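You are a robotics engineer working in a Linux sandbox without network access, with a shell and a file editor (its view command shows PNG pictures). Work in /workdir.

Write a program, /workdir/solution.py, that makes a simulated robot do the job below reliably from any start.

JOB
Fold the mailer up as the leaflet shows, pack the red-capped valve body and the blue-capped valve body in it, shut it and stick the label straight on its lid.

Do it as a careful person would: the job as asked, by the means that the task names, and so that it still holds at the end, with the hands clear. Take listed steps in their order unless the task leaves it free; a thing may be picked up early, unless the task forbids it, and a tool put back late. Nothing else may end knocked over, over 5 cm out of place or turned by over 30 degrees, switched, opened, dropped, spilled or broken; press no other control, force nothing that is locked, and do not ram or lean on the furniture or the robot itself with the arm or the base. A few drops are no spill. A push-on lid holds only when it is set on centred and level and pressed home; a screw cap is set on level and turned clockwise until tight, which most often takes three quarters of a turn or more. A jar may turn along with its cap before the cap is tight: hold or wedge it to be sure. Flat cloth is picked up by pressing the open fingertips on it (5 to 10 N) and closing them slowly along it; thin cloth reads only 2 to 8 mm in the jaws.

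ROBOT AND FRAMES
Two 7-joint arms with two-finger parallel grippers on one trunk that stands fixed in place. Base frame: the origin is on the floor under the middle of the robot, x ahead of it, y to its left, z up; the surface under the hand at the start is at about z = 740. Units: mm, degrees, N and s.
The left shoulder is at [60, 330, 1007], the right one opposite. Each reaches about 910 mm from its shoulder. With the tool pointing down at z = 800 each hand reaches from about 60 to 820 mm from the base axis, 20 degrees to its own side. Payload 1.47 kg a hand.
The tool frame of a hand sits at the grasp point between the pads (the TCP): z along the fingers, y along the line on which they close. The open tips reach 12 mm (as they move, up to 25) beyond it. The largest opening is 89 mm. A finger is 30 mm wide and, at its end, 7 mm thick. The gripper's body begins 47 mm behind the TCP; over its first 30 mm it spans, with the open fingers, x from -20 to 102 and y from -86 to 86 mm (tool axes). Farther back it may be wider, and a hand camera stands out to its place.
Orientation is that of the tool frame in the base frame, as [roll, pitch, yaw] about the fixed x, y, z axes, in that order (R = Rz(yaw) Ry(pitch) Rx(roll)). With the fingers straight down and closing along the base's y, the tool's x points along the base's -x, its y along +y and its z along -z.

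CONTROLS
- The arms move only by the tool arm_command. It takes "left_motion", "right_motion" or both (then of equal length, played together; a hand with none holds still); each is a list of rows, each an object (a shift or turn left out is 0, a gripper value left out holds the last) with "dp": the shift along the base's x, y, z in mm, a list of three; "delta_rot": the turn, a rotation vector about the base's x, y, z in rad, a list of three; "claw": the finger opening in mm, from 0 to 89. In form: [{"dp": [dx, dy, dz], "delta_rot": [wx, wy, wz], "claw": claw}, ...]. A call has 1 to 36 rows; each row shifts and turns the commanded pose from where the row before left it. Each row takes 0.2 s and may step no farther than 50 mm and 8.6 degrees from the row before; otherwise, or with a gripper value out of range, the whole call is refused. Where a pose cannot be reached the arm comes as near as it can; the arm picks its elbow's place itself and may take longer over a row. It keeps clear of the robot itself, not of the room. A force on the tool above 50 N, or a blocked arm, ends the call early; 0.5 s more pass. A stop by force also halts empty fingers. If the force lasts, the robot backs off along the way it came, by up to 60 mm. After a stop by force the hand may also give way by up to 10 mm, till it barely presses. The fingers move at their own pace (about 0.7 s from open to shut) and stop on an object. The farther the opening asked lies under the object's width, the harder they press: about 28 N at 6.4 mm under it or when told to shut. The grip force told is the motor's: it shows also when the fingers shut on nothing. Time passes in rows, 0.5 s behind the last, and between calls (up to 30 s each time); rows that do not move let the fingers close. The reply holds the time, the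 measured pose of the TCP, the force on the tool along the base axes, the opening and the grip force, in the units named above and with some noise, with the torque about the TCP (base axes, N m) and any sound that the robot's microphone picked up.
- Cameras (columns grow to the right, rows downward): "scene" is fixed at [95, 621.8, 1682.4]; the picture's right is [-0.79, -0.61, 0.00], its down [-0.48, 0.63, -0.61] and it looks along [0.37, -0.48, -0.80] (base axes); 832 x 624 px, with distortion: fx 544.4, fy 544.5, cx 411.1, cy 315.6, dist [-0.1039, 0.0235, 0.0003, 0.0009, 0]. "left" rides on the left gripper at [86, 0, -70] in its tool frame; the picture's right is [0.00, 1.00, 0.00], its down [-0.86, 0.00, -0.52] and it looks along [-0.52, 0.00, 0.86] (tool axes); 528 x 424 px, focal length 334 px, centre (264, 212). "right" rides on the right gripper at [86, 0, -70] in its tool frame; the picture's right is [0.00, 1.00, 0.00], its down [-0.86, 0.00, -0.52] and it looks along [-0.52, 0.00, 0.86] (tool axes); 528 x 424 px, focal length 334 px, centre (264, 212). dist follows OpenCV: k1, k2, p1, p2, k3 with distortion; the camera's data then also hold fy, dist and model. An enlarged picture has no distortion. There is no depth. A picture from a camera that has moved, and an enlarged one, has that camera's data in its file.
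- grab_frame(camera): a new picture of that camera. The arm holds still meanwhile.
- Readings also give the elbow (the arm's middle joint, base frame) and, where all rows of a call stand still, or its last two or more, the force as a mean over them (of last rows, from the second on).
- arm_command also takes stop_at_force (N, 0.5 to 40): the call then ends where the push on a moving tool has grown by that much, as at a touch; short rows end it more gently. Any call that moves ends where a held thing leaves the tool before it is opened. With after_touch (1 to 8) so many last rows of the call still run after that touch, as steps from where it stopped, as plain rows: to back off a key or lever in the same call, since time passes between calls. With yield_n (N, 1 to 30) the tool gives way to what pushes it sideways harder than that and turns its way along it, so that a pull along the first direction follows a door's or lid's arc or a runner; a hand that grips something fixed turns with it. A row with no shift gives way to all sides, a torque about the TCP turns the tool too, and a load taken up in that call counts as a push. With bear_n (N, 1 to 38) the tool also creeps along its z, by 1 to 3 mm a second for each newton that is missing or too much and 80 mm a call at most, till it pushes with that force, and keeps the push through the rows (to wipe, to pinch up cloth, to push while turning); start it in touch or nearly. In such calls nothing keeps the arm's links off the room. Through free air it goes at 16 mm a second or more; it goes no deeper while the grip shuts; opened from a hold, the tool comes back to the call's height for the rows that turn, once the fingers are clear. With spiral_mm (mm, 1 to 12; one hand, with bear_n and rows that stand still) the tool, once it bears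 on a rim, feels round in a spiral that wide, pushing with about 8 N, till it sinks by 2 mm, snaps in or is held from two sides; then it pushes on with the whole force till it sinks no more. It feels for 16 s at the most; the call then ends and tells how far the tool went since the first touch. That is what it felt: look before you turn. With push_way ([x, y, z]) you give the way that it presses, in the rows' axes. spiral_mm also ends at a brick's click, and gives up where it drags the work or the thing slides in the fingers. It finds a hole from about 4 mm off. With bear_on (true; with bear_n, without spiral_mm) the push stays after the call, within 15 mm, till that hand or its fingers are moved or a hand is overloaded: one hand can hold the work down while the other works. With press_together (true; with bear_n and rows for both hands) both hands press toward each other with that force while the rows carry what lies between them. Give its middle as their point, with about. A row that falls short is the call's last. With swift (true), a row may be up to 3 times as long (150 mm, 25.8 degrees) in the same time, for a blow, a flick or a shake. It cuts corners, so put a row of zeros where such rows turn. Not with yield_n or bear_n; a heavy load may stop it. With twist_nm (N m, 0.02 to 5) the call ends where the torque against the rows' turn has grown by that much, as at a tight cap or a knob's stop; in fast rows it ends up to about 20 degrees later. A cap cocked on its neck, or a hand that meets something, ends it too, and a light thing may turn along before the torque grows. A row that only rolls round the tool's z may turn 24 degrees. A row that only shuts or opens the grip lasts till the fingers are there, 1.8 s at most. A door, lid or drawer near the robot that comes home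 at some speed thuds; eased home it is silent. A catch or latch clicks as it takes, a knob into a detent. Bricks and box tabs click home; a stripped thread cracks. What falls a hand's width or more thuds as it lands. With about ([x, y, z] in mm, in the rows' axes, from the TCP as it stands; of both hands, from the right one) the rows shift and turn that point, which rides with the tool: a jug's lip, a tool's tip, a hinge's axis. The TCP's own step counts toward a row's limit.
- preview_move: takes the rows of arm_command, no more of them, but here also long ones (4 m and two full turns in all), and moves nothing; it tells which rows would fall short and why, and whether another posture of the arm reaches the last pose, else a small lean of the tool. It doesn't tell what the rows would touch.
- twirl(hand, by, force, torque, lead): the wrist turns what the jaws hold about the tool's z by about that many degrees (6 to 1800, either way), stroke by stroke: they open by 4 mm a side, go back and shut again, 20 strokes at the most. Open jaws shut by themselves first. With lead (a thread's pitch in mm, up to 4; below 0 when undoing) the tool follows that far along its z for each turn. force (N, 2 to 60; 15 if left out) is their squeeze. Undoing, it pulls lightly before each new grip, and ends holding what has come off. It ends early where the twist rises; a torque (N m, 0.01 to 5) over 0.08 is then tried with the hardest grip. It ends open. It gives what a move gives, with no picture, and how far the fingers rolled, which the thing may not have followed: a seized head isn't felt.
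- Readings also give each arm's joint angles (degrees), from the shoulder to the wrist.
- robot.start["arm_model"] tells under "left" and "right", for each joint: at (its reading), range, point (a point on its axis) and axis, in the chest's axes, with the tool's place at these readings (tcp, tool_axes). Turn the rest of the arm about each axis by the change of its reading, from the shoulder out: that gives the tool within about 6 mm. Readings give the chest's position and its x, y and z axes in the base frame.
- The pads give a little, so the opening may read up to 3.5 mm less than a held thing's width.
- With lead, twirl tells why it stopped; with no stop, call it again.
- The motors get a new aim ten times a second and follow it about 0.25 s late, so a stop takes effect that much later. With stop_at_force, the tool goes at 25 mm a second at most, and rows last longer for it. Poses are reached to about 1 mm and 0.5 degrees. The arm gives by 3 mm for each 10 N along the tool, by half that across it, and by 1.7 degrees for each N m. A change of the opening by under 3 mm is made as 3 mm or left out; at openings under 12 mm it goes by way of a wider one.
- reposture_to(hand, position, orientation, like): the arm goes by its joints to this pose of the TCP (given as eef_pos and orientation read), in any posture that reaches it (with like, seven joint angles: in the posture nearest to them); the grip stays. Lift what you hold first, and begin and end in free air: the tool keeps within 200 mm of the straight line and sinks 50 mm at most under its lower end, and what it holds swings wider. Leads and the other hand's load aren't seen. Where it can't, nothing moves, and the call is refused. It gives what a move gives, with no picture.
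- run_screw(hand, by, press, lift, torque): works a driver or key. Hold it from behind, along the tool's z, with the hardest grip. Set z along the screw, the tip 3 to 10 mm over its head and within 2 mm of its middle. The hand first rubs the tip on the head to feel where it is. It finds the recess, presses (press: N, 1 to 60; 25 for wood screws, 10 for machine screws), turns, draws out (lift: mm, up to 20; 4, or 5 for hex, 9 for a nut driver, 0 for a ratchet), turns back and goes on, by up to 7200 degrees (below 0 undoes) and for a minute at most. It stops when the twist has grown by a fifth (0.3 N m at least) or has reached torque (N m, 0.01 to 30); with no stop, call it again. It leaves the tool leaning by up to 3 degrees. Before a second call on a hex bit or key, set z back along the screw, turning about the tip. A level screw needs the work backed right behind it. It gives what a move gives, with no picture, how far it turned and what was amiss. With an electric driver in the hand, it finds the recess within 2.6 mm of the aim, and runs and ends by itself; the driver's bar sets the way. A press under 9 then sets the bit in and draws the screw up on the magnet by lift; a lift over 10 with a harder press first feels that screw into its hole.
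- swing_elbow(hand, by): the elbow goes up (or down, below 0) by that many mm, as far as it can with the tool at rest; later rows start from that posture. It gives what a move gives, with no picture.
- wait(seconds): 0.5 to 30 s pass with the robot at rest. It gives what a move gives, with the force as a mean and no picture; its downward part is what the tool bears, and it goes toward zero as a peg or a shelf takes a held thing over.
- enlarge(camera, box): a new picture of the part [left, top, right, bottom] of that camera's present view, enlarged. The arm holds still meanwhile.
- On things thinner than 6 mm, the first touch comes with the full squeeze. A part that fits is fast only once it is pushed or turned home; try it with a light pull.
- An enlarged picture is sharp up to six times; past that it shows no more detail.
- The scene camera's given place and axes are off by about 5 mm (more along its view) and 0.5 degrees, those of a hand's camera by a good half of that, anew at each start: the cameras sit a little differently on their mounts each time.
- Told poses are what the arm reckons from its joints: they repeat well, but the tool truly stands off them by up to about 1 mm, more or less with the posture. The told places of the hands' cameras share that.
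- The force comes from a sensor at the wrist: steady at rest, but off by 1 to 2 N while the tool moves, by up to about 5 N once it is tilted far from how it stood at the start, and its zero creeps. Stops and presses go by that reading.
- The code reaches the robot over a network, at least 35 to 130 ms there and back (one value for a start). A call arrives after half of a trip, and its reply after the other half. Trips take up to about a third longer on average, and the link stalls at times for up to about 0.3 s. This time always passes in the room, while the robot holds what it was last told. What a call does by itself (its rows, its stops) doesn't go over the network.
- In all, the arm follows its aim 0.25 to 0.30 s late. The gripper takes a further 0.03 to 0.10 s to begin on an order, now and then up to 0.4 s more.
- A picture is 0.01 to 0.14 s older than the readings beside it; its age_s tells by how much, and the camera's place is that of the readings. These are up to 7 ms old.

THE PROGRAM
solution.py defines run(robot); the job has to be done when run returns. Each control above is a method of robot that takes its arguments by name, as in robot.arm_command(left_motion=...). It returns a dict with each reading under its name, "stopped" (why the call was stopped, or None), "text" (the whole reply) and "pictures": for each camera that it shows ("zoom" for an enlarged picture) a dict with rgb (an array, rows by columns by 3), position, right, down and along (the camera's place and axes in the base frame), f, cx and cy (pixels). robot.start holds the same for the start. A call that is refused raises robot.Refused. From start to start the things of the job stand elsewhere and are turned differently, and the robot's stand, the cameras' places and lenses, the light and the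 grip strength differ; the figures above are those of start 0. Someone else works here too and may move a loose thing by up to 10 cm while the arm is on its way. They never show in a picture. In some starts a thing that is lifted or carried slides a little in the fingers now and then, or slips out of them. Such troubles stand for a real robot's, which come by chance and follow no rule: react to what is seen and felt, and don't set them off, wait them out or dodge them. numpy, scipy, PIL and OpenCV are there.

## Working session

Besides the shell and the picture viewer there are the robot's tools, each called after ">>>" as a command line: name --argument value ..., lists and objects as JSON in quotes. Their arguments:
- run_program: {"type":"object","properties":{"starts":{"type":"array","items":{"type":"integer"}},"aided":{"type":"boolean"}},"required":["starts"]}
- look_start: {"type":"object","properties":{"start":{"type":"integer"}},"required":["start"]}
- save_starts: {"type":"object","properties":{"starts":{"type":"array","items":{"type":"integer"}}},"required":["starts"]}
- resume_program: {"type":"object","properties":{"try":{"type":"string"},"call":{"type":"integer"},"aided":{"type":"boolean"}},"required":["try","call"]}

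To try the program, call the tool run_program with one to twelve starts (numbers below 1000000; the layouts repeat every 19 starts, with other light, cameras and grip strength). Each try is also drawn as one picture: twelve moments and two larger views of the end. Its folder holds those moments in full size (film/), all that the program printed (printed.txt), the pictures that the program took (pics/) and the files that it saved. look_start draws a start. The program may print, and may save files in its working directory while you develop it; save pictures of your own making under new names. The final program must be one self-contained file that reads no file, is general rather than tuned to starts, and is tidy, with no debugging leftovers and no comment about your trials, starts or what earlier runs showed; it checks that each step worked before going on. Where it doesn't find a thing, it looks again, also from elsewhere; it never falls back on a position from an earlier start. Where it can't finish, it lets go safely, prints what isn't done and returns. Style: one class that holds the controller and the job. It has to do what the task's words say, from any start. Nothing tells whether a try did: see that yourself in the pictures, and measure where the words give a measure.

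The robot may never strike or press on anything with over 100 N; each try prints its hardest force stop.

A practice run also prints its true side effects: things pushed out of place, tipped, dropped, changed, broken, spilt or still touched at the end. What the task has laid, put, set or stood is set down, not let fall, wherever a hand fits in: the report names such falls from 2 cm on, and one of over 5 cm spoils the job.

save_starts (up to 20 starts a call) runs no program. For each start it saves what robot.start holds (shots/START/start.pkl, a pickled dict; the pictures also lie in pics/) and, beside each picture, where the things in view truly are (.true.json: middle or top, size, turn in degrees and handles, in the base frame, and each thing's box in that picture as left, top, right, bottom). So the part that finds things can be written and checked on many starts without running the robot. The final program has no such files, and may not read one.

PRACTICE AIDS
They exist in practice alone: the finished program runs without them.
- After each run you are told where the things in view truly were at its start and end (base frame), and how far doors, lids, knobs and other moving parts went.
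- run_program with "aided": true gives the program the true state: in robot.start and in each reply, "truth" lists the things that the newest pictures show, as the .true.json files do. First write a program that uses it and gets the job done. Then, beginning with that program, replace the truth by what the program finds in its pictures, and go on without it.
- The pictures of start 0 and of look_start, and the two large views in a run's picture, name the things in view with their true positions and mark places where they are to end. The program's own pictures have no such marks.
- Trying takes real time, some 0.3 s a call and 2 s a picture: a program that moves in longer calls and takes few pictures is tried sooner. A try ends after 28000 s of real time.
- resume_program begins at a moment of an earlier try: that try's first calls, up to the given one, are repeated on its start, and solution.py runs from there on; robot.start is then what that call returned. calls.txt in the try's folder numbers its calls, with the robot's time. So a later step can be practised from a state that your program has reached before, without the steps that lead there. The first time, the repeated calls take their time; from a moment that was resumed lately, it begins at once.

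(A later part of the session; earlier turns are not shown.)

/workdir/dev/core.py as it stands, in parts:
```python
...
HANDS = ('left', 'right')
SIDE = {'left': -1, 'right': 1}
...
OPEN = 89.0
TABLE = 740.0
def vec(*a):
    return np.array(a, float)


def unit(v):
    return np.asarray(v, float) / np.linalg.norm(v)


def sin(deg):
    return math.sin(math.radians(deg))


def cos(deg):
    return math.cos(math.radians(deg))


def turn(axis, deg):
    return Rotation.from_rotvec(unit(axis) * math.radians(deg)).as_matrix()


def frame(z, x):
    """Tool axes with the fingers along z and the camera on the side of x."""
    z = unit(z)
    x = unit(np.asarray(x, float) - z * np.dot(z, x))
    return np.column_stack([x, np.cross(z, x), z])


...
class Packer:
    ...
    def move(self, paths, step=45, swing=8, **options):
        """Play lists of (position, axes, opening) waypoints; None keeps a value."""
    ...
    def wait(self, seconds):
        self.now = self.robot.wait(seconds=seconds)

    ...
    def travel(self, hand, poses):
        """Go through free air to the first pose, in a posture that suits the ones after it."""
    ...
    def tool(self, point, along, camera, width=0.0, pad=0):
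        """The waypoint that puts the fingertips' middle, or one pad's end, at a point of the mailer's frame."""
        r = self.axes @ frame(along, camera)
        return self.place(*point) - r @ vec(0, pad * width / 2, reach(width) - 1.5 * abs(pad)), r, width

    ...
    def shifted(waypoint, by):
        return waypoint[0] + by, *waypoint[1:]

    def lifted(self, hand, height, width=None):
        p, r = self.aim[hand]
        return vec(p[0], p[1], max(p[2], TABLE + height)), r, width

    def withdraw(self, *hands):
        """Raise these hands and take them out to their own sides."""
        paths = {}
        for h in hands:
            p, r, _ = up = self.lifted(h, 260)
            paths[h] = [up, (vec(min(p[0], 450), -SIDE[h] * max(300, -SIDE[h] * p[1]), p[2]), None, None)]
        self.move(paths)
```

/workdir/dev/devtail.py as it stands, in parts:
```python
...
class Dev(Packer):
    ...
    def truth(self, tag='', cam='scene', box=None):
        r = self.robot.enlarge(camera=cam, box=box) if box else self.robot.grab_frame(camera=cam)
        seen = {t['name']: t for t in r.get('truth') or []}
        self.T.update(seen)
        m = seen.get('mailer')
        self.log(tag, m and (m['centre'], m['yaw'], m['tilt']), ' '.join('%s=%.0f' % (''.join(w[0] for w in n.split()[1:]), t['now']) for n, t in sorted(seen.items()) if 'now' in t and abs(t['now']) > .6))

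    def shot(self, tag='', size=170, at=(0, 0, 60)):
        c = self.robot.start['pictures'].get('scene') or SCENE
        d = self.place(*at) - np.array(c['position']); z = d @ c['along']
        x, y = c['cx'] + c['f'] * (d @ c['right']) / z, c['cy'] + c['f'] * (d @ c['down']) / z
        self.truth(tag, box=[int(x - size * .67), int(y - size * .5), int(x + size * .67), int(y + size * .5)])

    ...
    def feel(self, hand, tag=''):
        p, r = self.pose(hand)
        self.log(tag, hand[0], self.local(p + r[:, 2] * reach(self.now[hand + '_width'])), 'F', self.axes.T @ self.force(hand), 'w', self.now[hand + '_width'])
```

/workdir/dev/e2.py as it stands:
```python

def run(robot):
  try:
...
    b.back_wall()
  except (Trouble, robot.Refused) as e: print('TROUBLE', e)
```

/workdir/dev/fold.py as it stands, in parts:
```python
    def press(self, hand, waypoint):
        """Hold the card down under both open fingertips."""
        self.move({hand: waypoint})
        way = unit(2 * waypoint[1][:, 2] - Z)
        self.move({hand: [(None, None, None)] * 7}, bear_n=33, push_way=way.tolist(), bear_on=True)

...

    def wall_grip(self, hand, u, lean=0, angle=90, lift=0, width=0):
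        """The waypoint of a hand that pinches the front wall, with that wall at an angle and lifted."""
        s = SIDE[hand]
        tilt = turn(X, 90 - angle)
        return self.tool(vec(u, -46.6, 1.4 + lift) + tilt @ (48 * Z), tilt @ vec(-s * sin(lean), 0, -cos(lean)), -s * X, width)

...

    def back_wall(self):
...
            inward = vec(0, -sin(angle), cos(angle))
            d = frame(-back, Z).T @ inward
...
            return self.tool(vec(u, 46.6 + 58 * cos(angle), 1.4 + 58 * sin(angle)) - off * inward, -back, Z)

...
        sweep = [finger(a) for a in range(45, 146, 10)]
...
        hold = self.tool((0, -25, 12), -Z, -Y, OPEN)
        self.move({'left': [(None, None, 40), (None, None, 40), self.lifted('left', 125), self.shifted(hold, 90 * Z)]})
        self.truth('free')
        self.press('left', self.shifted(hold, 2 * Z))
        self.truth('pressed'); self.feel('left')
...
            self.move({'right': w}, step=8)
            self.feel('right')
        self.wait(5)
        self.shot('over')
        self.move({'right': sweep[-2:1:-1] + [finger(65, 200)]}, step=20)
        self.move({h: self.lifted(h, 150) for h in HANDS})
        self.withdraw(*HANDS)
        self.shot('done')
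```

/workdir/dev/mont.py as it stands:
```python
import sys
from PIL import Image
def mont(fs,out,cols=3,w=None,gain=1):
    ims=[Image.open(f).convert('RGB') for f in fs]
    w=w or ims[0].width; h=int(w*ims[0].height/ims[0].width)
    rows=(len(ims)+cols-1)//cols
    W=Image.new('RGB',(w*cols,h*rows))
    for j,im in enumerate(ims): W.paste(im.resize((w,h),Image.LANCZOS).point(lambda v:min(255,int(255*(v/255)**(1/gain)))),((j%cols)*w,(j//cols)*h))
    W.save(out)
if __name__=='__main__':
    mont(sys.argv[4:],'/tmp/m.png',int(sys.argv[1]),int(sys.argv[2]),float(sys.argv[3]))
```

```bash
cd /workdir && python3 - <<'E'
s=open('dev/fold.py').read()
a=s.index("    def back_wall(self):")
s=s[:a]+'''    def back_wall(self):
        def finger(angle, u=86, slope=44):
            back = vec(cos(slope) * cos(15), cos(slope) * sin(15), sin(slope))
            inward = vec(0, -sin(angle), cos(angle))
            d = frame(-back, Z).T @ inward
            off = 1.4 + 13 * abs(d[0]) + 7 * abs(d[1])
            return self.tool(vec(u, 46.6 + 58 * cos(angle), 1.4 + 58 * sin(angle)) - off * inward, -back, Z)

        entry = self.shifted(finger(35, 180, 60), -8 * Z)
        sweep = [finger(a) for a in range(45, 146, 10)]
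        self.travel('right', [self.shifted(entry, 120 * Z), entry, sweep[0], sweep[5], sweep[-1]])
        self.move({'right': [entry, self.shifted(finger(35, 140), -8 * Z), self.shifted(finger(35), -8 * Z)]}, step=25)
        self.feel('right'); self.shot('under')
        self.move({'right': finger(55), 'left': self.wall_grip('left', -40)}, step=12, swing=4)
        self.feel('right'); self.feel('left'); self.shot('down')
        hold = self.tool((0, -25, 12), -Z, -Y, OPEN)
        self.move({'left': [(None, None, 40), (None, None, 40), self.lifted('left', 125), self.shifted(hold, 90 * Z)]})
        self.truth('free')
        self.press('left', self.shifted(hold, 2 * Z))
        self.truth('pressed'); self.feel('left')
        for w in sweep[2:]:
            self.move({'right': w}, step=8)
            self.feel('right')
        self.wait(5)
        self.shot('over')
        self.move({'right': sweep[-2:1:-1] + [finger(65, 200)]}, step=20)
        self.move({h: self.lifted(h, 150) for h in HANDS})
        self.withdraw(*HANDS)
        self.shot('done')
'''
open('dev/fold.py','w').write(s)
open('dev/e2.py','w').write('''

def run(robot):
  try:
    b = Dev(robot); b.origin, b.axes = vec(437, -19, TABLE), turn(Z, -91)
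    b.back_wall()
  except (Trouble, robot.Refused) as e: print('TROUBLE', e)
''')
E
dev/mk core.py fold.py devtail.py const.py e2.py; python3 dev/mock.py 0 | grep -E 'travel|Err|Trace'
```

```text
0 travel right 24 [   5.3   13.3   -3.7  114.6   34.    63.7 -120.9]
```

>>> resume_program --try "025_start0" --call 29 --aided true

```text
start 0: the program ran to its end; ended at 95 s after 26 calls; force stops 0; side effects: none; picture: runs/026_start0/film.png
truly, at the start (base frame, mm): mailer middle [433.0, -18.0, 741.0], turned -91.0 degrees; red-capped valve body middle [501.0, 235.0, 767.0], turned 120.0 degrees; mailer inside top [437.0, -18.0, 743.0], turned -91.0 degrees; blue-capped valve body middle [385.0, 436.0, 767.0], turned 178.0 degrees; label middle [450.0, -371.0, 815.0], turned -93.0 degrees; mailer left inner wall middle [438.0, 209.0, 741.0], turned to -0.0 degrees (shut 90.0, open 0.0); mailer left wall top middle [437.0, 169.0, 741.0], turned to -0.0 degrees (shut 90.0, open 0.0); mailer right outer wall middle [429.0, -164.0, 741.0], turned to -0.0 degrees (shut 90.0, open 0.0); mailer left outer wall middle [436.0, 128.0, 741.0], turned to -0.0 degrees (shut 90.0, open 0.0); mailer right back ear middle [512.0, -145.0, 741.0], turned to 0.0 degrees (shut 90.0, open 0.0); mailer right wall top middle [428.0, -204.0, 741.0], turned to 0.0 degrees (shut 90.0, open 0.0); mailer left front ear middle [353.0, 110.0, 741.0], turned to -0.0 degrees (shut 90.0, open 0.0); mailer right front ear middle [347.0, -141.0, 741.0], turned to -0.0 degrees (shut 90.0, open 0.0); mailer right inner wall middle [427.0, -244.0, 741.0], turned to 0.0 degrees (shut 90.0, open 0.0); mailer left back ear middle [518.0, 106.0, 741.0], turned to 0.0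 degrees (shut 90.0, open 0.0); mailer back wall middle [517.0, -20.0, 741.0], turned to -0.0 degrees (shut 90.0, open 0.0)
truly, at the end (base frame, mm): mailer middle [425.0, 38.0, 742.0], turned -86.0 degrees; red-capped valve body middle [503.0, 237.0, 767.0], turned 121.0 degrees; mailer inside top [429.0, 38.0, 743.0], turned -86.0 degrees; blue-capped valve body middle [385.0, 436.0, 767.0], turned 178.0 degrees; label middle [450.0, -371.0, 815.0], turned -93.0 degrees; label feeder middle [498.0, -374.0, 777.0], turned -93.0 degrees; mailer left inner wall middle [410.0, 264.0, 743.0], turned to 1.0 degrees (shut 90.0, open 0.0); mailer left front ear middle [364.0, 160.0, 777.0], turned to 0.1 degrees (shut 90.0, open 0.0); mailer left wall top middle [413.0, 224.0, 742.0], turned to 0.9 degrees (shut 90.0, open 0.0); mailer right inner wall middle [440.0, -188.0, 743.0], turned to 0.6 degrees (shut 90.0, open 0.0); mailer left outer wall middle [416.0, 184.0, 741.0], turned to 0.1 degrees (shut 90.0, open 0.0); mailer right wall top middle [438.0, -148.0, 742.0], turned to 0.6 degrees (shut 90.0, open 0.0); mailer left back ear middle [499.0, 169.0, 742.0], turned to 0.1 degrees (shut 90.0, open 0.0); mailer right front ear middle [381.0, -91.0, 777.0], turned to -0.9 degrees (shut 90.0, open 0.0); mailer right outer wall middle [435.0, -108.0, 742.0], turned to 0.0 degrees (shut 90.0, open 0.0); mailer left lid wing middle [581.0, 173.0, 743.0], turned to 1.0 degrees (shut 90.0, open 0.0)
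truly, parts that move: mailer left inner wall turns from 90 (shut) to 0 (open) degrees: -0 at the start, -2.4 to 1 on the way, 1 at the end; mailer left wall top turns from 90 (shut) to 0 (open) degrees: -0 at the start, -2.6 to 0.9 on the way, 0.9 at the end; mailer right outer wall turns from 90 (shut) to 0 (open) degrees: -0 at the start, -0.2 to 0.5 on the way, 0 at the end; mailer left outer wall turns from 90 (shut) to 0 (open) degrees: -0 at the start, -4.5 to 1.8 on the way, 0.1 at the end; mailer right back ear turns from 90 (shut) to 0 (open) degrees: 0 at the start, 0 to 40.2 on the way, 20.1 at the end; mailer right wall top turns from 90 (shut) to 0 (open) degrees: 0 at the start, 0 to 0.7 on the way, 0.6 at the end; mailer left front ear turns from 90 (shut) to 0 (open) degrees: -0 at the start, -7.9 to 0.1 on the way, 0.1 at the end; mailer right front ear turns from 90 (shut) to 0 (open) degrees: -0 at the start, -7.9 to -0 on the way, -0.9 at the end
54 travel right 23 [   0.4   13.3    1.5  114.7   32.8   63.1 -120.1]
62  r [ 89.5 104.3  15.5] F [4.6 1.9 0.4] w 0.0
62 under ([438.0, -10.0, 801.0], -88.0, 5) fw=52 lfe=-1 low=-2 l=-1 rbe=36 rfe=-1 rlw=-1
64  r [88.7 91.4 38.6] F [ 4.5 -1.3 -2.6] w 0.0
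64  l [-41.4 -43.4  50.3] F [-5.3  1.   3.6] w 3.5
64 down ([438.0, -17.0, 767.0], -88.0, 28) bw=-3 fw=116 lfe=-1 low=2 l=-4 rbe=40 rfe=-1 rlw=-27
68 free ([425.0, 39.0, 743.0], -86.0, 1) fw=80 l=-1 rbe=20 rfe=-1 riw=1 rlw=-2 rwt=1
72 pressed ([425.0, 38.0, 741.0], -86.0, 0) bw=1 fw=80 rbe=20 rfe=-1 rlw=-1 rwt=1
72  l [  2.9 -25.    2. ] F [-7.4 -9.7 32.3] w 89.5
73  r [86.4 83.1 48.4] F [-0.3 -0.5  0.4] w 0.0
74  r [86.  73.4 54.5] F [-0.1 -0.8  0.4] w 0.0
75  r [86.1 62.1 58.6] F [-0.2 -0.7  0.6] w 0.0
76  r [86.2 50.5 60.5] F [-0.2 -0.8  0.6] w 0.0
76  r [86.1 39.4 60. ] F [-0.2 -0.7  0.6] w 0.0
78  r [86.2 30.5 58.7] F [-0.2 -0.6  0.3] w 0.0
78  r [86.  21.9 55.7] F [-0.3 -0.8  1.1] w 0.0
80  r [85.8 13.2 50.6] F [-0.4 -0.7  0.3] w 0.0
80  r [85.7  5.  44. ] F [-0.2 -0.8  0.4] w 0.0
86 over ([426.0, 38.0, 741.0], -86.0, 0) bw=1 fw=80 rbe=20 rfe=-1 rlw=-1
91 stopped in row 3 (left hand): the held thing left the tool; the commanded pose is now the measured one
94 done ([425.0, 38.0, 742.0], -86.0, 0) liw=1 llw=1 lwt=1 rfe=-1
```

```bash
cd /workdir && ls runs/026_start0/pics; python3 dev/mont.py 2 700 1.0 $(ls runs/026_start0/pics/*zoom.png | head -4)
```

```text
037_scene.json
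037_scene.png
042_zoom.json
042_zoom.png
044_zoom.json
044_zoom.png
047_scene.json
047_scene.png
050_scene.json
050_scene.png
063_zoom.json
063_zoom.png
068_zoom.json
068_zoom.png
```

View /tmp/m.png

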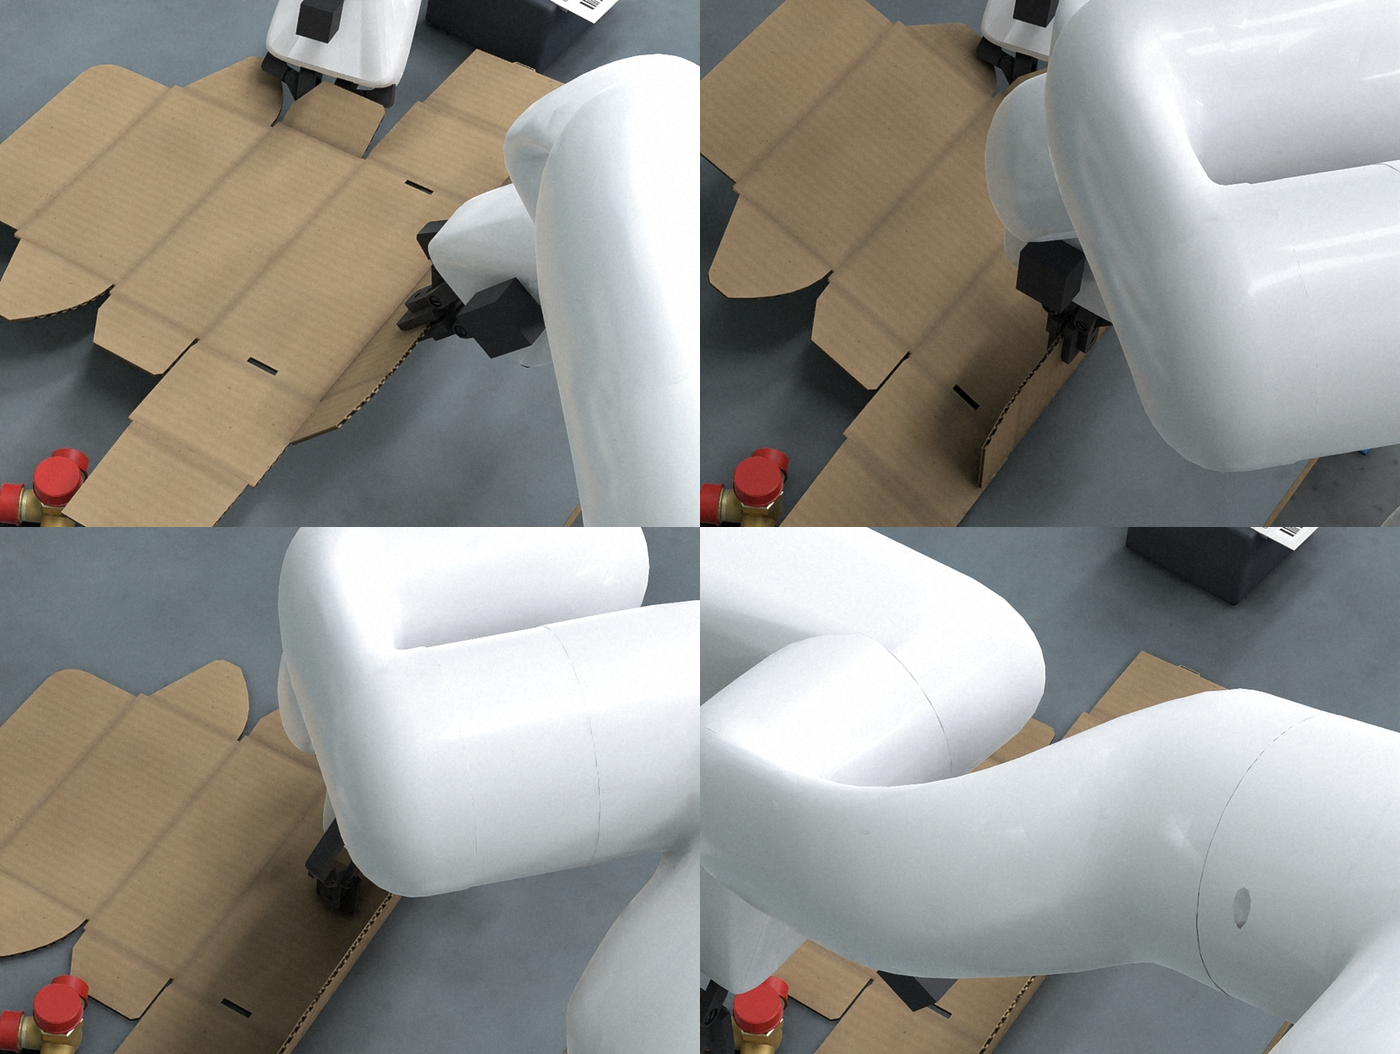

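```bash
cd /workdir && python3 - <<'E'
s=open('dev/fold.py').read()
a=s.index("    def wall_grip(self")
s=s[:a]+'''    def wall_grip(self, hand, u, lean=0, angle=90, pitch=0, width=0):
        """The waypoint of a hand that pinches the front wall, with the floor pitched up about the back crease."""
        s = SIDE[hand]
        tilt = turn(X, 90 - angle - pitch)
        hinge = vec(u, 46.6 - 93.2 * cos(pitch), 1.4 + 93.2 * sin(pitch))
        return self.tool(hinge + tilt @ (48 * Z), tilt @ vec(-s * sin(lean), 0, -cos(lean)), -s * X, width)

    def pinch(self, hand, u, lean, later=()):
        over = self.wall_grip(hand, u, lean, 86, width=44)
        self.travel(hand, [self.shifted(over, 80 * Z), over, *later])
        self.move({hand: [over, self.wall_grip(hand, u, lean, 86)]}, step=25)
        self.move({hand: [(None, None, 0), self.wall_grip(hand, u, lean)]})
        self.feel(hand, 'pinch')

    def back_wall(self):
        def finger(angle, u=86, slope=44):
            back = vec(cos(slope), 0, sin(slope))
            inward = vec(0, -sin(angle), cos(angle))
            d = frame(-back, Z).T @ inward
            off = 1.4 + 13 * abs(d[0]) + 7 * abs(d[1])
            return self.tool(vec(u, 46.6 + 58 * cos(angle), 1.4 + 58 * sin(angle)) - off * inward, -back, Z)

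        def grip(angle, pitch):
            return self.wall_grip('left', -40, 0, angle, pitch)

        pin = self.tool((88, 104, 20), (-cos(55), 0, -sin(55)), Z)
        sweep = [finger(a) for a in range(35, 146, 10)]
        aside = self.shifted(pin, self.axes @ vec(110, 0, 90))
        self.travel('right', [aside, pin, sweep[0], sweep[6], sweep[-1]])
        self.move({'right': pin})
        self.move({'right': [(None, None, None)] * 7}, bear_n=20, push_way=unit(pin[1][:, 2] - Z).tolist(), bear_on=True)
        self.feel('right', 'pin')
        for k in (.25, .5, .75, 1):
            self.move({'left': [grip(90 - 35 * j, 72 * j) for j in (k - .125, k)]}, step=12)
            self.feel('left'); self.feel('right')
        self.wait(3)
        self.shot('pitched')
        self.move({'right': [self.shifted(self.aim['right'] + (None,), 25 * Z), aside]}, step=25)
        self.truth('let go')
        self.move({'left': [grip(90 - 35 * j, 72 * j) for j in (.75, .5, .25, 0)]}, step=15)
        self.feel('left'); self.shot('down')
        hold = self.tool((0, -25, 12), -Z, -Y, OPEN)
        self.move({'left': [(None, None, 40), (None, None, 40), self.lifted('left', 125), self.shifted(hold, 90 * Z)]})
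        self.truth('free')
        self.press('left', self.shifted(hold, 2 * Z))
        self.truth('pressed'); self.feel('left')
        self.move({'right': [finger(30, 175, 52), finger(30, 140), finger(30)]}, step=20)
        self.feel('right'); self.shot('under')
        for w in sweep[1:]:
            self.move({'right': w}, step=8)
            self.feel('right')
        self.wait(5)
        self.shot('over')
        self.move({'right': sweep[-2:2:-1] + [finger(65, 200)]}, step=20)
        self.move({'left': self.lifted('left', 150)})
        self.withdraw(*HANDS)
        self.shot('done')
'''
open('dev/fold.py','w').write(s)
E
dev/mk core.py fold.py devtail.py const.py e2.py; python3 dev/mock.py 0 | grep -E 'travel|Err|Trace'
```

```text
0 travel right 24 [   1.9   12.3   -3.7  122.8   45.3   55.3 -120.8]
```

>>> resume_program --try "025_start0" --call 27 --aided true

```text
start 0: the program ran to its end; ended at 110 s after 38 calls; force stops 0; side effects: none; picture: runs/027_start0/film.png
truly, at the start (base frame, mm): mailer middle [433.0, -18.0, 741.0], turned -91.0 degrees; red-capped valve body middle [501.0, 235.0, 767.0], turned 120.0 degrees; mailer inside top [437.0, -18.0, 743.0], turned -91.0 degrees; blue-capped valve body middle [385.0, 436.0, 767.0], turned 178.0 degrees; label middle [450.0, -371.0, 815.0], turned -93.0 degrees; mailer left inner wall middle [438.0, 209.0, 741.0], turned to -0.0 degrees (shut 90.0, open 0.0); mailer left wall top middle [437.0, 169.0, 741.0], turned to -0.0 degrees (shut 90.0, open 0.0); mailer right outer wall middle [429.0, -164.0, 741.0], turned to -0.0 degrees (shut 90.0, open 0.0); mailer left outer wall middle [436.0, 128.0, 741.0], turned to -0.0 degrees (shut 90.0, open 0.0); mailer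 right back ear middle [512.0, -145.0, 741.0], turned to 0.0 degrees (shut 90.0, open 0.0); mailer right wall top middle [428.0, -204.0, 741.0], turned to 0.0 degrees (shut 90.0, open 0.0); mailer left front ear middle [353.0, 110.0, 741.0], turned to -0.0 degrees (shut 90.0, open 0.0); mailer right front ear middle [347.0, -141.0, 741.0], turned to -0.0 degrees (shut 90.0, open 0.0); mailer right inner wall middle [427.0, -244.0, 741.0], turned to 0.0 degrees (shut 90.0, open 0.0); mailer left back ear middle [518.0, 106.0, 741.0], turned to 0.0 degrees (shut 90.0, open 0.0); mailer back wall middle [517.0, -20.0, 741.0], turned to -0.0 degrees (shut 90.0, open 0.0)
truly, at the end (base frame, mm): mailer middle [452.0, -49.0, 754.0], turned -122.0 degrees; red-capped valve body middle [550.0, 232.0, 767.0], turned 148.0 degrees; mailer inside top [455.0, -51.0, 754.0], turned -122.0 degrees; blue-capped valve body middle [385.0, 436.0, 767.0], turned 178.0 degrees; label middle [450.0, -371.0, 815.0], turned -93.0 degrees; label feeder middle [498.0, -374.0, 777.0], turned -93.0 degrees; mailer right lid wing middle [524.0, -240.0, 742.0], turned to 1.0 degrees (shut 90.0, open 0.0); mailer right back ear middle [453.0, -198.0, 742.0], turned to 1.1 degrees (shut 90.0, open 0.0); mailer right front ear middle [347.0, -131.0, 802.0], turned to -1.3 degrees (shut 90.0, open 0.0); mailer right inner wall middle [331.0, -241.0, 754.0], turned to -0.0 degrees (shut 90.0, open 0.0); mailer right wall top middle [352.0, -207.0, 754.0], turned to -0.0 degrees (shut 90.0, open 0.0); mailer right outer wall middle [374.0, -172.0, 754.0], turned to 0.0 degrees (shut 90.0, open 0.0); mailer left front ear middle [481.0, 81.0, 802.0], turned to -0.9 degrees (shut 90.0, open 0.0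); mailer left inner wall middle [572.0, 144.0, 753.0], turned to -0.4 degrees (shut 90.0, open 0.0); mailer lid middle [591.0, -136.0, 742.0], turned to -0.9 degrees (shut 90.0, open 0.0); mailer back wall middle [522.0, -93.0, 742.0], turned to 15.3 degrees (shut 90.0, open 0.0)
truly, parts that move: mailer left inner wall turns from 90 (shut) to 0 (open) degrees: -0 at the start, -0.4 to 0.1 on the way, -0.4 at the end; mailer left wall top turns from 90 (shut) to 0 (open) degrees: -0 at the start, -0.4 to -0 on the way, -0.4 at the end; mailer right outer wall turns from 90 (shut) to 0 (open) degrees: -0 at the start, -0 to 0.5 on the way, 0 at the end; mailer left outer wall turns from 90 (shut) to 0 (open) degrees: -0 at the start, -9.4 to 0.4 on the way, 0.4 at the end; mailer right back ear turns from 90 (shut) to 0 (open) degrees: 0 at the start, 0 to 1.2 on the way, 1.1 at the end; mailer right wall top turns from 90 (shut) to 0 (open) degrees: 0 at the start, 0 to 0 on the way, -0 at the end; mailer left front ear turns from 90 (shut) to 0 (open) degrees: -0 at the start, -7.9 to -0 on the way, -0.9 at the end; mailer right front ear turns from 90 (shut) to 0 (open) degrees: -0 at the start, -7.9 to -0 on the way, -1.3 at the end
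52 travel right 23 [  -3.2   12.2    1.6  122.9   44.2   54.6 -120.1]
60 pin r [ 84.5 106.8  10.4] F [ 5.3 -7.6 20. ] w 0.0
61  l [-40.6 -35.5  76.6] F [-1.1  0.2 -1.9] w 3.3
61  r [ 84.4 107.1  11.3] F [ 4.6 -6.8 20.8] w 0.0
62  l [-41.6 -16.7 100.5] F [-2.  -2.9  0. ] w 2.9
62  r [ 84.1 108.1  12.2] F [ 4.3 -5.9 20.6] w 0.0
64  l [-41.3  11.8 118.7] F [-2.7 -3.5  1.4] w 2.9
64  r [ 83.9 108.1  11.3] F [ 3.6 -4.2 18.1] w 0.0
65  l [-41.4  44.8 127.5] F [-1.8 -1.9  1.5] w 2.9
65  r [ 83.7 108.3  10.7] F [ 2.7 -3.7 18.2] w 0.0
69 pitched ([470.0, -18.0, 787.0], -92.0, 68) bw=67 fw=60 lfe=-1 low=-5 l=1 rbe=1 rfe=-1 rlw=1
71 SHORT right [-3.9 -0.  -4.7] [-4.7, 12.3, 3.3, 123.7, 44.2, 54.0, -120.1]
71 let go ([481.0, -20.0, 792.0], -91.0, 56) bw=50 fw=72 lfe=-1 low=-9 rbe=1 rfe=-1
74  l [-40.  -46.   49.7] F [0.5 0.4 0.4] w 2.9
74 down ([438.0, -20.0, 742.0], -91.0, 1) bw=29 fw=90 lfe=-1 rbe=1 rlw=1
78 free ([432.0, -40.0, 762.0], -113.0, 26) bw=28 fw=77 lfe=-1 rbe=1 rfe=-1 rlw=1
81 pressed ([454.0, -49.0, 742.0], -122.0, 0) bw=27 fw=87 lfe=-1 rbe=1 rfe=-1 rlw=1 tf=1
81  l [  5.5 -17.5  18.6] F [-2.6 -1.  32.5] w 90.0
84  r [ 85.  103.3  19.9] F [-0.2 -1.1  0.8] w 0.0
84 under ([454.0, -49.0, 741.0], -122.0, 0) bw=6 fw=87 lfe=-1 l=-1 rbe=1 rfe=-1 rlw=1 tf=1
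85  r [85.8 96.6 33.9] F [-0.5 -0.4  0.3] w 0.0
86  r [85.8 90.1 41.9] F [-0.6 -0.9  0.1] w 0.0
87  r [85.6 82.2 49.5] F [-0.8 -0.7  0.4] w 0.0
88  r [85.8 71.9 55.2] F [-0.5 -0.7  0. ] w 0.0
89  r [86.2 61.2 58.2] F [-0.5 -0.6  0.3] w 0.0
90  r [86.3 50.5 60. ] F [-0.2 -0.4  0.3] w 0.0
91  r [85.7 41.6 60.2] F [-0.7 -0.3  0.2] w 0.0
92  r [86.  33.1 59.5] F [-0.3 -0.2  0.3] w 0.0
93  r [85.  23.2 56.2] F [-0.3 -0.2  0.1] w 0.0
94  r [85.4 14.8 52. ] F [-0.6 -0.1  0.2] w 0.0
95  r [85.5  6.9 45.8] F [-0.3 -0.2  0.4] w 0.0
100 over ([454.0, -49.0, 742.0], -122.0, 0) bw=12 fw=87 lfe=-1 l=-1 rbe=1 rfe=-1 rlw=1
106 SHORT left [ -8.2   5.4 -10.1] [26.7, 11.3, 18.9, 118.7, -4.7, 50.7, -132.8]
110 done ([452.0, -49.0, 754.0], -122.0, 15) bw=15 lfe=-1 l=-1 rbe=1 rfe=-1 rlw=1
```

```bash
cd /workdir && python3 - <<'E'
s=open('dev/fold.py').read()
a=s.index("    def back_wall(self):")
s=s[:a]+'''    def back_wall(self):
        def finger(angle, u=86, slope=44):
            back = vec(cos(slope) * cos(22), cos(slope) * sin(22), sin(slope))
            inward = vec(0, -sin(angle), cos(angle))
            d = frame(-back, Z).T @ inward
            off = 1.4 + 13 * abs(d[0]) + 7 * abs(d[1])
            return self.tool(vec(u, 46.6 + 60 * cos(angle), 1.4 + 60 * sin(angle)) - off * inward, -back, Z)

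        def grip(angle, pitch=0):
            return self.wall_grip('left', -40, 0, angle, pitch)

        pin = self.tool((88, 104, 20), (-cos(52), 0, -sin(52)), Z)
        angles = range(45, 146, 10)
        sweep = [finger(a) for a in angles]
        aside = self.shifted(pin, self.axes @ vec(110, 0, 90))
        self.travel('right', [aside, pin, sweep[0], sweep[5], sweep[-1]])
        self.move({'right': pin})
        self.move({'right': [(None, None, None)] * 7}, bear_n=20, push_way=unit(pin[1][:, 2] - Z).tolist(), bear_on=True)
        self.feel('right', 'pin')
        arc = [grip(90 - 40 * k, 86 * k) for k in np.linspace(0, 1, 9)]
        self.move({'left': arc[1:]}, step=14)
        self.feel('left'); self.feel('right')
        self.wait(3)
        self.shot('pitched')
        self.move({'right': [self.shifted(self.aim['right'] + (None,), self.axes @ vec(20, 10, 25)), aside]}, step=25)
        self.move({'left': arc[-2::-1] + [grip(100)]}, step=22)
        self.feel('left'); self.shot('down')
        self.move({'right': [finger(34, 180, 52), finger(34, 140), finger(34)]}, step=20)
        self.feel('right'); self.shot('under')
        for a, w in zip(angles, sweep):
            self.move({'right': w, 'left': grip(np.interp(a, (65, 115), (100, 78)))}, step=8)
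            self.feel('right'); self.truth(a, 'right')
        self.wait(5)
        self.feel('left'); self.shot('over')
        self.move({'right': sweep[-2:1:-1] + [finger(65, 200)]}, step=20)
        self.move({'left': grip(90)})
        self.withdraw('right')
        self.shot('done'); self.truth('', 'left')
'''
open('dev/fold.py','w').write(s)
E
dev/mk core.py fold.py devtail.py const.py e2.py; python3 dev/mock.py 0 | grep -E 'travel|Err|Trace'
```

```text
0 travel right 24 [   0.4   13.2   -3.6  122.5   48.2   57.2 -123.9]
```

>>> resume_program --try "025_start0" --call 27 --aided true

```text
start 0: the program ran to its end; ended at 101 s after 41 calls; force stops 0; side effects: fo box front is still touched; picture: runs/028_start0/film.png
truly, at the start (base frame, mm): mailer middle [433.0, -18.0, 741.0], turned -91.0 degrees; red-capped valve body middle [501.0, 235.0, 767.0], turned 120.0 degrees; mailer inside top [437.0, -18.0, 743.0], turned -91.0 degrees; blue-capped valve body middle [385.0, 436.0, 767.0], turned 178.0 degrees; label middle [450.0, -371.0, 815.0], turned -93.0 degrees; mailer left inner wall middle [438.0, 209.0, 741.0], turned to -0.0 degrees (shut 90.0, open 0.0); mailer left wall top middle [437.0, 169.0, 741.0], turned to -0.0 degrees (shut 90.0, open 0.0); mailer right outer wall middle [429.0, -164.0, 741.0], turned to -0.0 degrees (shut 90.0, open 0.0); mailer left outer wall middle [436.0, 128.0, 741.0], turned to -0.0 degrees (shut 90.0, open 0.0); mailer right back ear middle [512.0, -145.0, 741.0], turned to 0.0 degrees (shut 90.0, open 0.0); mailer right wall top middle [428.0, -204.0, 741.0], turned to 0.0 degrees (shut 90.0, open 0.0); mailer left front ear middle [353.0, 110.0, 741.0], turned to -0.0 degrees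 (shut 90.0, open 0.0); mailer right front ear middle [347.0, -141.0, 741.0], turned to -0.0 degrees (shut 90.0, open 0.0); mailer right inner wall middle [427.0, -244.0, 741.0], turned to 0.0 degrees (shut 90.0, open 0.0); mailer left back ear middle [518.0, 106.0, 741.0], turned to 0.0 degrees (shut 90.0, open 0.0); mailer back wall middle [517.0, -20.0, 741.0], turned to -0.0 degrees (shut 90.0, open 0.0)
truly, at the end (base frame, mm): mailer middle [440.0, -21.0, 743.0], turned -91.0 degrees; red-capped valve body middle [510.0, 237.0, 767.0], turned 120.0 degrees; mailer inside top [444.0, -21.0, 745.0], turned -91.0 degrees; blue-capped valve body middle [385.0, 436.0, 767.0], turned 178.0 degrees; label middle [450.0, -371.0, 815.0], turned -93.0 degrees; mailer front wall middle [393.0, -21.0, 781.0], turned to 87.9 degrees (shut 90.0, open 0.0); mailer left front ear middle [395.0, 105.0, 779.0], turned to -0.9 degrees (shut 90.0, open 0.0); mailer left outer wall middle [442.0, 125.0, 743.0], turned to 0.7 degrees (shut 90.0, open 0.0); mailer back wall middle [521.0, -22.0, 759.0], turned to 26.8 degrees (shut 90.0, open 0.0); mailer left back ear middle [521.0, 103.0, 757.0], turned to 0.3 degrees (shut 90.0, open 0.0); mailer left wall top middle [443.0, 165.0, 743.0], turned to -0.1 degrees (shut 90.0, open 0.0); mailer right front ear middle [391.0, -146.0, 781.0], turned to -1.4 degrees (shut 90.0, open 0.0); mailer left inner wall middle [443.0, 205.0, 743.0], turned to -0.2 degrees (shut 90.0, open 0.0); mailer right outer wall middle [439.0, -167.0, 744.0], turned to -0.2 degrees (shut 90.0, open 0.0); mailer lid middle [595.0, -23.0, 794.0], turned to -0.4 degrees (shut 90.0, open 0.0); mailer right back ear middle [518.0, -148.0, 758.0], turned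 to -1.2 degrees (shut 90.0, open 0.0)
truly, parts that move: mailer left inner wall turns from 90 (shut) to 0 (open) degrees: -0 at the start, -0.2 to 0.1 on the way, -0.2 at the end; mailer left wall top turns from 90 (shut) to 0 (open) degrees: -0 at the start, -2.6 to -0 on the way, -0.1 at the end; mailer right outer wall turns from 90 (shut) to 0 (open) degrees: -0 at the start, -0.2 to 0.5 on the way, -0.2 at the end; mailer left outer wall turns from 90 (shut) to 0 (open) degrees: -0 at the start, -10 to 0.8 on the way, 0.7 at the end; mailer right back ear turns from 90 (shut) to 0 (open) degrees: 0 at the start, -1.2 to 0 on the way, -1.2 at the end; mailer right wall top turns from 90 (shut) to 0 (open) degrees: 0 at the start, -0.1 to 0 on the way, -0.1 at the end; mailer left front ear turns from 90 (shut) to 0 (open) degrees: -0 at the start, -0.9 to -0 on the way, -0.9 at the end; mailer right front ear turns from 90 (shut) to 0 (open) degrees: -0 at the start, -1.5 to -0 on the way, -1.4 at the end
short by 12.0 mm and 3.0 degrees)
64 SHORT left [-14.6   2.    0.2] [23.0, 69.0, 10.5, 26.7, 11.3, 123.4, -58.5]
64  l [-42.2  60.4 127.3] F [-1.3 -1.8  1.7] w 2.9
64  r [ 83.3 108.2  11.2] F [ 3.  -4.1 18.9] w 0.0
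67 pitched ([476.0, -18.0, 788.0], -92.0, 75) bw=75 fw=58 lfe=-1 low=-6 l=1 rfe=-2 rlw=1
69 SHORT right [-4.2 -0.3 -5.8] [-6.8, 13.1, 4.1, 123.6, 46.7, 55.3, -123.1]
72  l [-38.1 -36.   48.9] F [ 0.5 -0.5  1.6] w 2.9
72 down ([441.0, -22.0, 742.0], -91.0, 0) bw=33 fw=99 lfe=-1 rlw=1
75 SHORT right [ 10.3 -11.    3.2] [-4.2, 36.9, 11.3, 104.3, 43.4, 60.3, -133.9]
75  r [100.5 118.1  28.1] F [13.6 12.   5.6] w 0.0
75 under ([433.0, -9.0, 741.0], -86.0, 0) bw=17 fw=105 lfe=-1 l=-1 rlw=1 tf=1
76 SHORT right [-10.2  12.1  -2.1] [-3.0, 35.0, 13.1, 107.9, 44.3, 60.0, -133.8]
76  r [74.2 88.8 31.2] F [-0.3 -0.7  0.6] w 0.0
76 45 ([441.0, -22.0, 743.0], -91.0, 1) bw=21 fw=98 lfe=-1 rbe=-1 rlw=1 tf=1
78  r [86.2 93.1 42.1] F [-0.2 -1.   0.5] w 0.0
78 55 ([441.0, -22.0, 743.0], -91.0, 1) bw=23 fw=98 lfe=-1 rbe=-1 rfe=-1 rlw=1
79  r [86.7 84.2 49.8] F [-0.2 -0.9  0.7] w 0.0
79 65 ([441.0, -22.0, 743.0], -91.0, 1) bw=23 fw=98 lfe=-1 rbe=-1 rfe=-1 rlw=1
80  r [85.8 74.1 55.9] F [-0.1 -0.9  0.5] w 0.0
80 75 ([440.0, -22.0, 744.0], -91.0, 1) bw=24 fw=94 lfe=-1 rbe=-1 rfe=-1 rlw=1
82  r [86.5 63.4 59.9] F [ 0.  -0.6  0.6] w 0.0
82 85 ([440.0, -23.0, 743.0], -91.0, 1) bw=24 fw=89 lfe=-1 low=1 rbe=-1 rfe=-1 rlw=1
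82  r [86.2 50.9 62. ] F [-0.3 -0.9  0.4] w 0.0
82 95 ([440.0, -22.0, 743.0], -91.0, 1) bw=25 fw=85 lfe=-1 low=1 rbe=-1 rfe=-1 rlw=1
84  r [86.3 39.2 61.4] F [-0.1 -0.7  0.3] w 0.0
84 105 ([440.0, -22.0, 743.0], -91.0, 1) bw=25 fw=81 lfe=-1 low=1 rbe=-1 rfe=-1 rlw=1
85  r [85.8 27.7 58.5] F [-0.2 -0.8  1. ] w 0.0
85 115 ([440.0, -22.0, 743.0], -91.0, 1) bw=26 fw=76 lfe=-1 rbe=-1 rfe=-1 rlw=1
86  r [86.3 19.6 55.8] F [-0.3 -1.1  0.6] w 0.0
86 125 ([440.0, -22.0, 743.0], -91.0, 1) bw=26 fw=76 lfe=-1 rbe=-1 rfe=-1 rlw=1
87  r [86.3 10.9 50.6] F [-0.1 -0.9  0.7] w 0.0
87 135 ([440.0, -22.0, 743.0], -91.0, 1) bw=26 fw=76 lfe=-1 rbe=-1 rfe=-1 rlw=1
88  r [86.4  2.9 44.4] F [-0.1 -1.   0.5] w 0.0
88 145 ([440.0, -22.0, 743.0], -91.0, 1) bw=26 fw=76 lfe=-1 rbe=-1 rfe=-1 rlw=1
93  l [-38.5 -54.2  48.6] F [ 0.  -0.1 -0.7] w 2.9
93 over ([440.0, -22.0, 743.0], -91.0, 1) bw=26 fw=76 lfe=-1 rbe=-1 rfe=-1 rlw=1
101 done ([440.0, -21.0, 743.0], -91.0, 1) bw=27 fw=88 lfe=-1 low=1 rbe=-1 rfe=-1
101  ([440.0, -21.0, 743.0], -91.0, 1) bw=27 fw=88 lfe=-1 low=1 rbe=-1 rfe=-1
```

```bash
cd /workdir && python3 - <<'E'
s=open('dev/fold.py').read()
s=s.replace("return self.wall_grip('left', -40, 0, angle, pitch)","return self.wall_grip('left', -60, 20, angle, pitch)")
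s=s.replace("[finger(34, 180, 52), finger(34, 140), finger(34)]","[finger(25, 178, 50), finger(25, 140), finger(25)]")
s=s.replace("angles = range(45, 146, 10)","angles = range(35, 146, 10)")
s=s.replace("        pin = self.tool((88, 104, 20)","        self.pinch('left', -60, 20, [grip(50, 86)])\n        pin = self.tool((88, 104, 20)")
open('dev/fold.py','w').write(s)
E
dev/mk core.py fold.py devtail.py const.py e2.py; python3 dev/mock.py 0 | grep -E 'travel|Err|Trace'
```

```text
0 travel left 24 [ 36.9  -9.3  -0.3 145.4  27.   31.7 -76.7]
6 travel right 24 [   0.4   13.2   -3.6  122.5   48.2   57.2 -123.9]
```

>>> resume_program --try "025_start0" --call 23 --aided true

```text
start 0: the program ran to its end; ended at 102 s after 47 calls; force stops 0; side effects: fo box front is still touched; picture: runs/029_start0/film.png
truly, at the start (base frame, mm): mailer middle [433.0, -18.0, 741.0], turned -91.0 degrees; red-capped valve body middle [501.0, 235.0, 767.0], turned 120.0 degrees; mailer inside top [437.0, -18.0, 743.0], turned -91.0 degrees; blue-capped valve body middle [385.0, 436.0, 767.0], turned 178.0 degrees; label middle [450.0, -371.0, 815.0], turned -93.0 degrees; mailer left inner wall middle [438.0, 209.0, 741.0], turned to -0.0 degrees (shut 90.0, open 0.0); mailer left wall top middle [437.0, 169.0, 741.0], turned to -0.0 degrees (shut 90.0, open 0.0); mailer right outer wall middle [429.0, -164.0, 741.0], turned to -0.0 degrees (shut 90.0, open 0.0); mailer left outer wall middle [436.0, 128.0, 741.0], turned to -0.0 degrees (shut 90.0, open 0.0); mailer right back ear middle [512.0, -145.0, 741.0], turned to 0.0 degrees (shut 90.0, open 0.0); mailer right wall top middle [428.0, -204.0, 741.0], turned to 0.0 degrees (shut 90.0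, open 0.0); mailer left front ear middle [353.0, 110.0, 741.0], turned to -0.0 degrees (shut 90.0, open 0.0); mailer right front ear middle [347.0, -141.0, 741.0], turned to -0.0 degrees (shut 90.0, open 0.0); mailer right inner wall middle [427.0, -244.0, 741.0], turned to 0.0 degrees (shut 90.0, open 0.0); mailer left back ear middle [518.0, 106.0, 741.0], turned to 0.0 degrees (shut 90.0, open 0.0); mailer back wall middle [517.0, -20.0, 741.0], turned to -0.0 degrees (shut 90.0, open 0.0)
truly, at the end (base frame, mm): mailer middle [438.0, -20.0, 744.0], turned -91.0 degrees; red-capped valve body middle [509.0, 238.0, 767.0], turned 119.0 degrees; mailer inside top [442.0, -20.0, 745.0], turned -91.0 degrees; blue-capped valve body middle [385.0, 436.0, 767.0], turned 178.0 degrees; label middle [450.0, -371.0, 815.0], turned -93.0 degrees; mailer left front ear middle [393.0, 107.0, 778.0], turned to -0.9 degrees (shut 90.0, open 0.0); mailer front wall middle [391.0, -18.0, 782.0], turned to 89.0 degrees (shut 90.0, open 0.0); mailer left outer wall middle [440.0, 126.0, 742.0], turned to 1.1 degrees (shut 90.0, open 0.0); mailer left wall top middle [441.0, 167.0, 742.0], turned to 0.0 degrees (shut 90.0, open 0.0); mailer left back ear middle [521.0, 104.0, 751.0], turned to 0.1 degrees (shut 90.0, open 0.0); mailer back wall middle [521.0, -21.0, 753.0], turned to 15.7 degrees (shut 90.0, open 0.0); mailer left inner wall middle [442.0, 207.0, 742.0], turned to -0.1 degrees (shut 90.0, open 0.0); mailer right front ear middle [389.0, -144.0, 783.0], turned to -1.3 degrees (shut 90.0, open 0.0); mailer left lid wing middle [598.0, 102.0, 779.0], turned to 0.0 degrees (shut 90.0, open 0.0); mailer lid middle [597.0, -22.0, 782.0], turned to 10.6 degrees (shut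 90.0, open 0.0); mailer right back ear middle [513.0, -138.0, 770.0], turned to 52.1 degrees (shut 90.0, open 0.0)
truly, parts that move: mailer left inner wall turns from 90 (shut) to 0 (open) degrees: -0 at the start, -0.1 to 0.1 on the way, -0.1 at the end; mailer left wall top turns from 90 (shut) to 0 (open) degrees: -0 at the start, -4.5 to -0 on the way, 0 at the end; mailer right outer wall turns from 90 (shut) to 0 (open) degrees: -0 at the start, -0 to 0.8 on the way, 0.1 at the end; mailer left outer wall turns from 90 (shut) to 0 (open) degrees: -0 at the start, -11.2 to 1.1 on the way, 1.1 at the end; mailer right back ear turns from 90 (shut) to 0 (open) degrees: 0 at the start, 0 to 153.4 on the way, 52.1 at the end; mailer right wall top turns from 90 (shut) to 0 (open) degrees: 0 at the start, -0.1 to 0 on the way, -0.1 at the end; mailer left front ear turns from 90 (shut) to 0 (open) degrees: -0 at the start, -7.9 to -0 on the way, -0.9 at the end; mailer right front ear turns from 90 (shut) to 0 (open) degrees: -0 at the start, -9.4 to -0 on the way, -1.3 at the end
80) bw=79 fw=57 lfe=-1 low=-7 l=1 rbe=1 rfe=-9 rlw=1 row=1
70 SHORT right [-3.9 -0.9 -5.2] [-6.9, 13.3, 4.1, 123.4, 46.6, 55.7, -123.1]
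74  l [-60.3 -38.5  49.3] F [ 0.7 -0.7  1.3] w 3.3
74 down ([437.0, -20.0, 742.0], -91.0, 0) bw=35 fw=100 lfe=-1 rbe=1 rlw=1
76 SHORT right [ 11.1 -12.2   4. ] [-5.0, 38.2, 11.5, 103.9, 44.8, 59.8, -134.8]
76  r [102.4 121.7  21.5] F [17.5 12.   8.6] w 0.0
76 under ([435.0, -6.0, 741.0], -83.0, 0) bw=32 fw=105 lfe=-1 rbe=13 rlw=13
77 SHORT right [-9.3 11.1 -3.5] [-1.8, 37.1, 11.4, 106.2, 45.5, 60.5, -134.8]
77  r [75.7 94.3 21.2] F [ 3.  -0.6  2.1] w 0.0
77 35 ([439.0, -13.0, 742.0], -89.0, 1) bw=2 fw=99 lfe=-1 l=13 rbe=153 rlw=86
79  r [85.2 97.6 33.3] F [ 1.2 -1.4  0.4] w 0.0
79 45 ([440.0, -18.0, 743.0], -90.0, 1) bw=6 fw=98 lfe=-1 l=10 rbe=129 rlw=82
80  r [85.  91.4 41.5] F [ 1.  -0.9  0.7] w 0.0
80 55 ([438.0, -18.0, 743.0], -90.0, 1) bw=11 fw=99 lfe=-1 low=1 l=9 rbe=126 rfe=-1 rlw=83
81  r [84.9 83.6 49.4] F [ 1.1 -0.6  1.1] w 0.0
81 65 ([438.0, -18.0, 743.0], -90.0, 1) bw=15 fw=99 lfe=-1 low=1 l=9 rbe=122 rfe=-1 rlw=83
82  r [84.5 73.8 55.9] F [ 0.9 -0.6  0.7] w 0.0
82 75 ([439.0, -18.0, 744.0], -91.0, 1) bw=19 fw=94 lfe=-1 low=1 l=10 rbe=118 rfe=-1 rlw=84
83  r [85.  62.3 60. ] F [ 1.2 -0.2  0.8] w 0.0
83 85 ([437.0, -19.0, 744.0], -91.0, 1) bw=22 fw=91 lfe=-1 low=1 l=11 rbe=115 rfe=-1 rlw=85
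84  r [84.5 49.9 62.4] F [ 0.  -0.7  0.3] w 0.0
84 95 ([438.0, -20.0, 744.0], -91.0, 2) bw=20 fw=85 lfe=-1 low=1 l=11 rbe=81 rfe=-1 rlw=46
85  r [84.6 38.3 61.5] F [ 0.  -0.7  0.9] w 0.0
85 105 ([437.0, -20.0, 744.0], -91.0, 1) bw=19 fw=81 lfe=-1 low=1 rbe=78 rfe=-1 rlw=46
86  r [85.  27.1 59.1] F [-0.2 -0.8  0.6] w 0.0
86 115 ([436.0, -20.0, 744.0], -92.0, 1) bw=19 fw=77 lfe=-1 low=1 l=11 rbe=78 rfe=-1 rlw=46
87  r [84.3 18.6 55.6] F [-0.1 -0.5  0.2] w 0.0
87 125 ([436.0, -20.0, 744.0], -91.0, 1) bw=19 fw=77 lfe=-1 low=1 l=11 rbe=78 rfe=-1 rlw=46
88  r [84.2  9.5 50.8] F [-0.2 -1.   0.5] w 0.0
88 135 ([436.0, -20.0, 744.0], -91.0, 1) bw=19 fw=77 lfe=-1 low=1 l=11 rbe=78 rfe=-1 rlw=46
89  r [84.1  2.4 44.5] F [ 0.1 -0.6  0.4] w 0.0
89 145 ([436.0, -20.0, 744.0], -91.0, 1) bw=19 fw=77 lfe=-1 low=1 l=11 rbe=78 rfe=-1 rlw=46
95  l [-59.9 -56.6  48.4] F [-0.1 -0.7 -0.9] w 2.9
95 over ([436.0, -20.0, 744.0], -91.0, 1) bw=19 fw=77 lfe=-1 low=1 rbe=78 rfe=-1 rlw=46
102 done ([438.0, -20.0, 744.0], -91.0, 1) bw=16 fw=89 lfe=-1 low=1 l=11 rbe=52 rfe=-1
102  ([438.0, -20.0, 744.0], -91.0, 1) bw=16 fw=89 lfe=-1 low=1 l=11 rbe=52 rfe=-1
```

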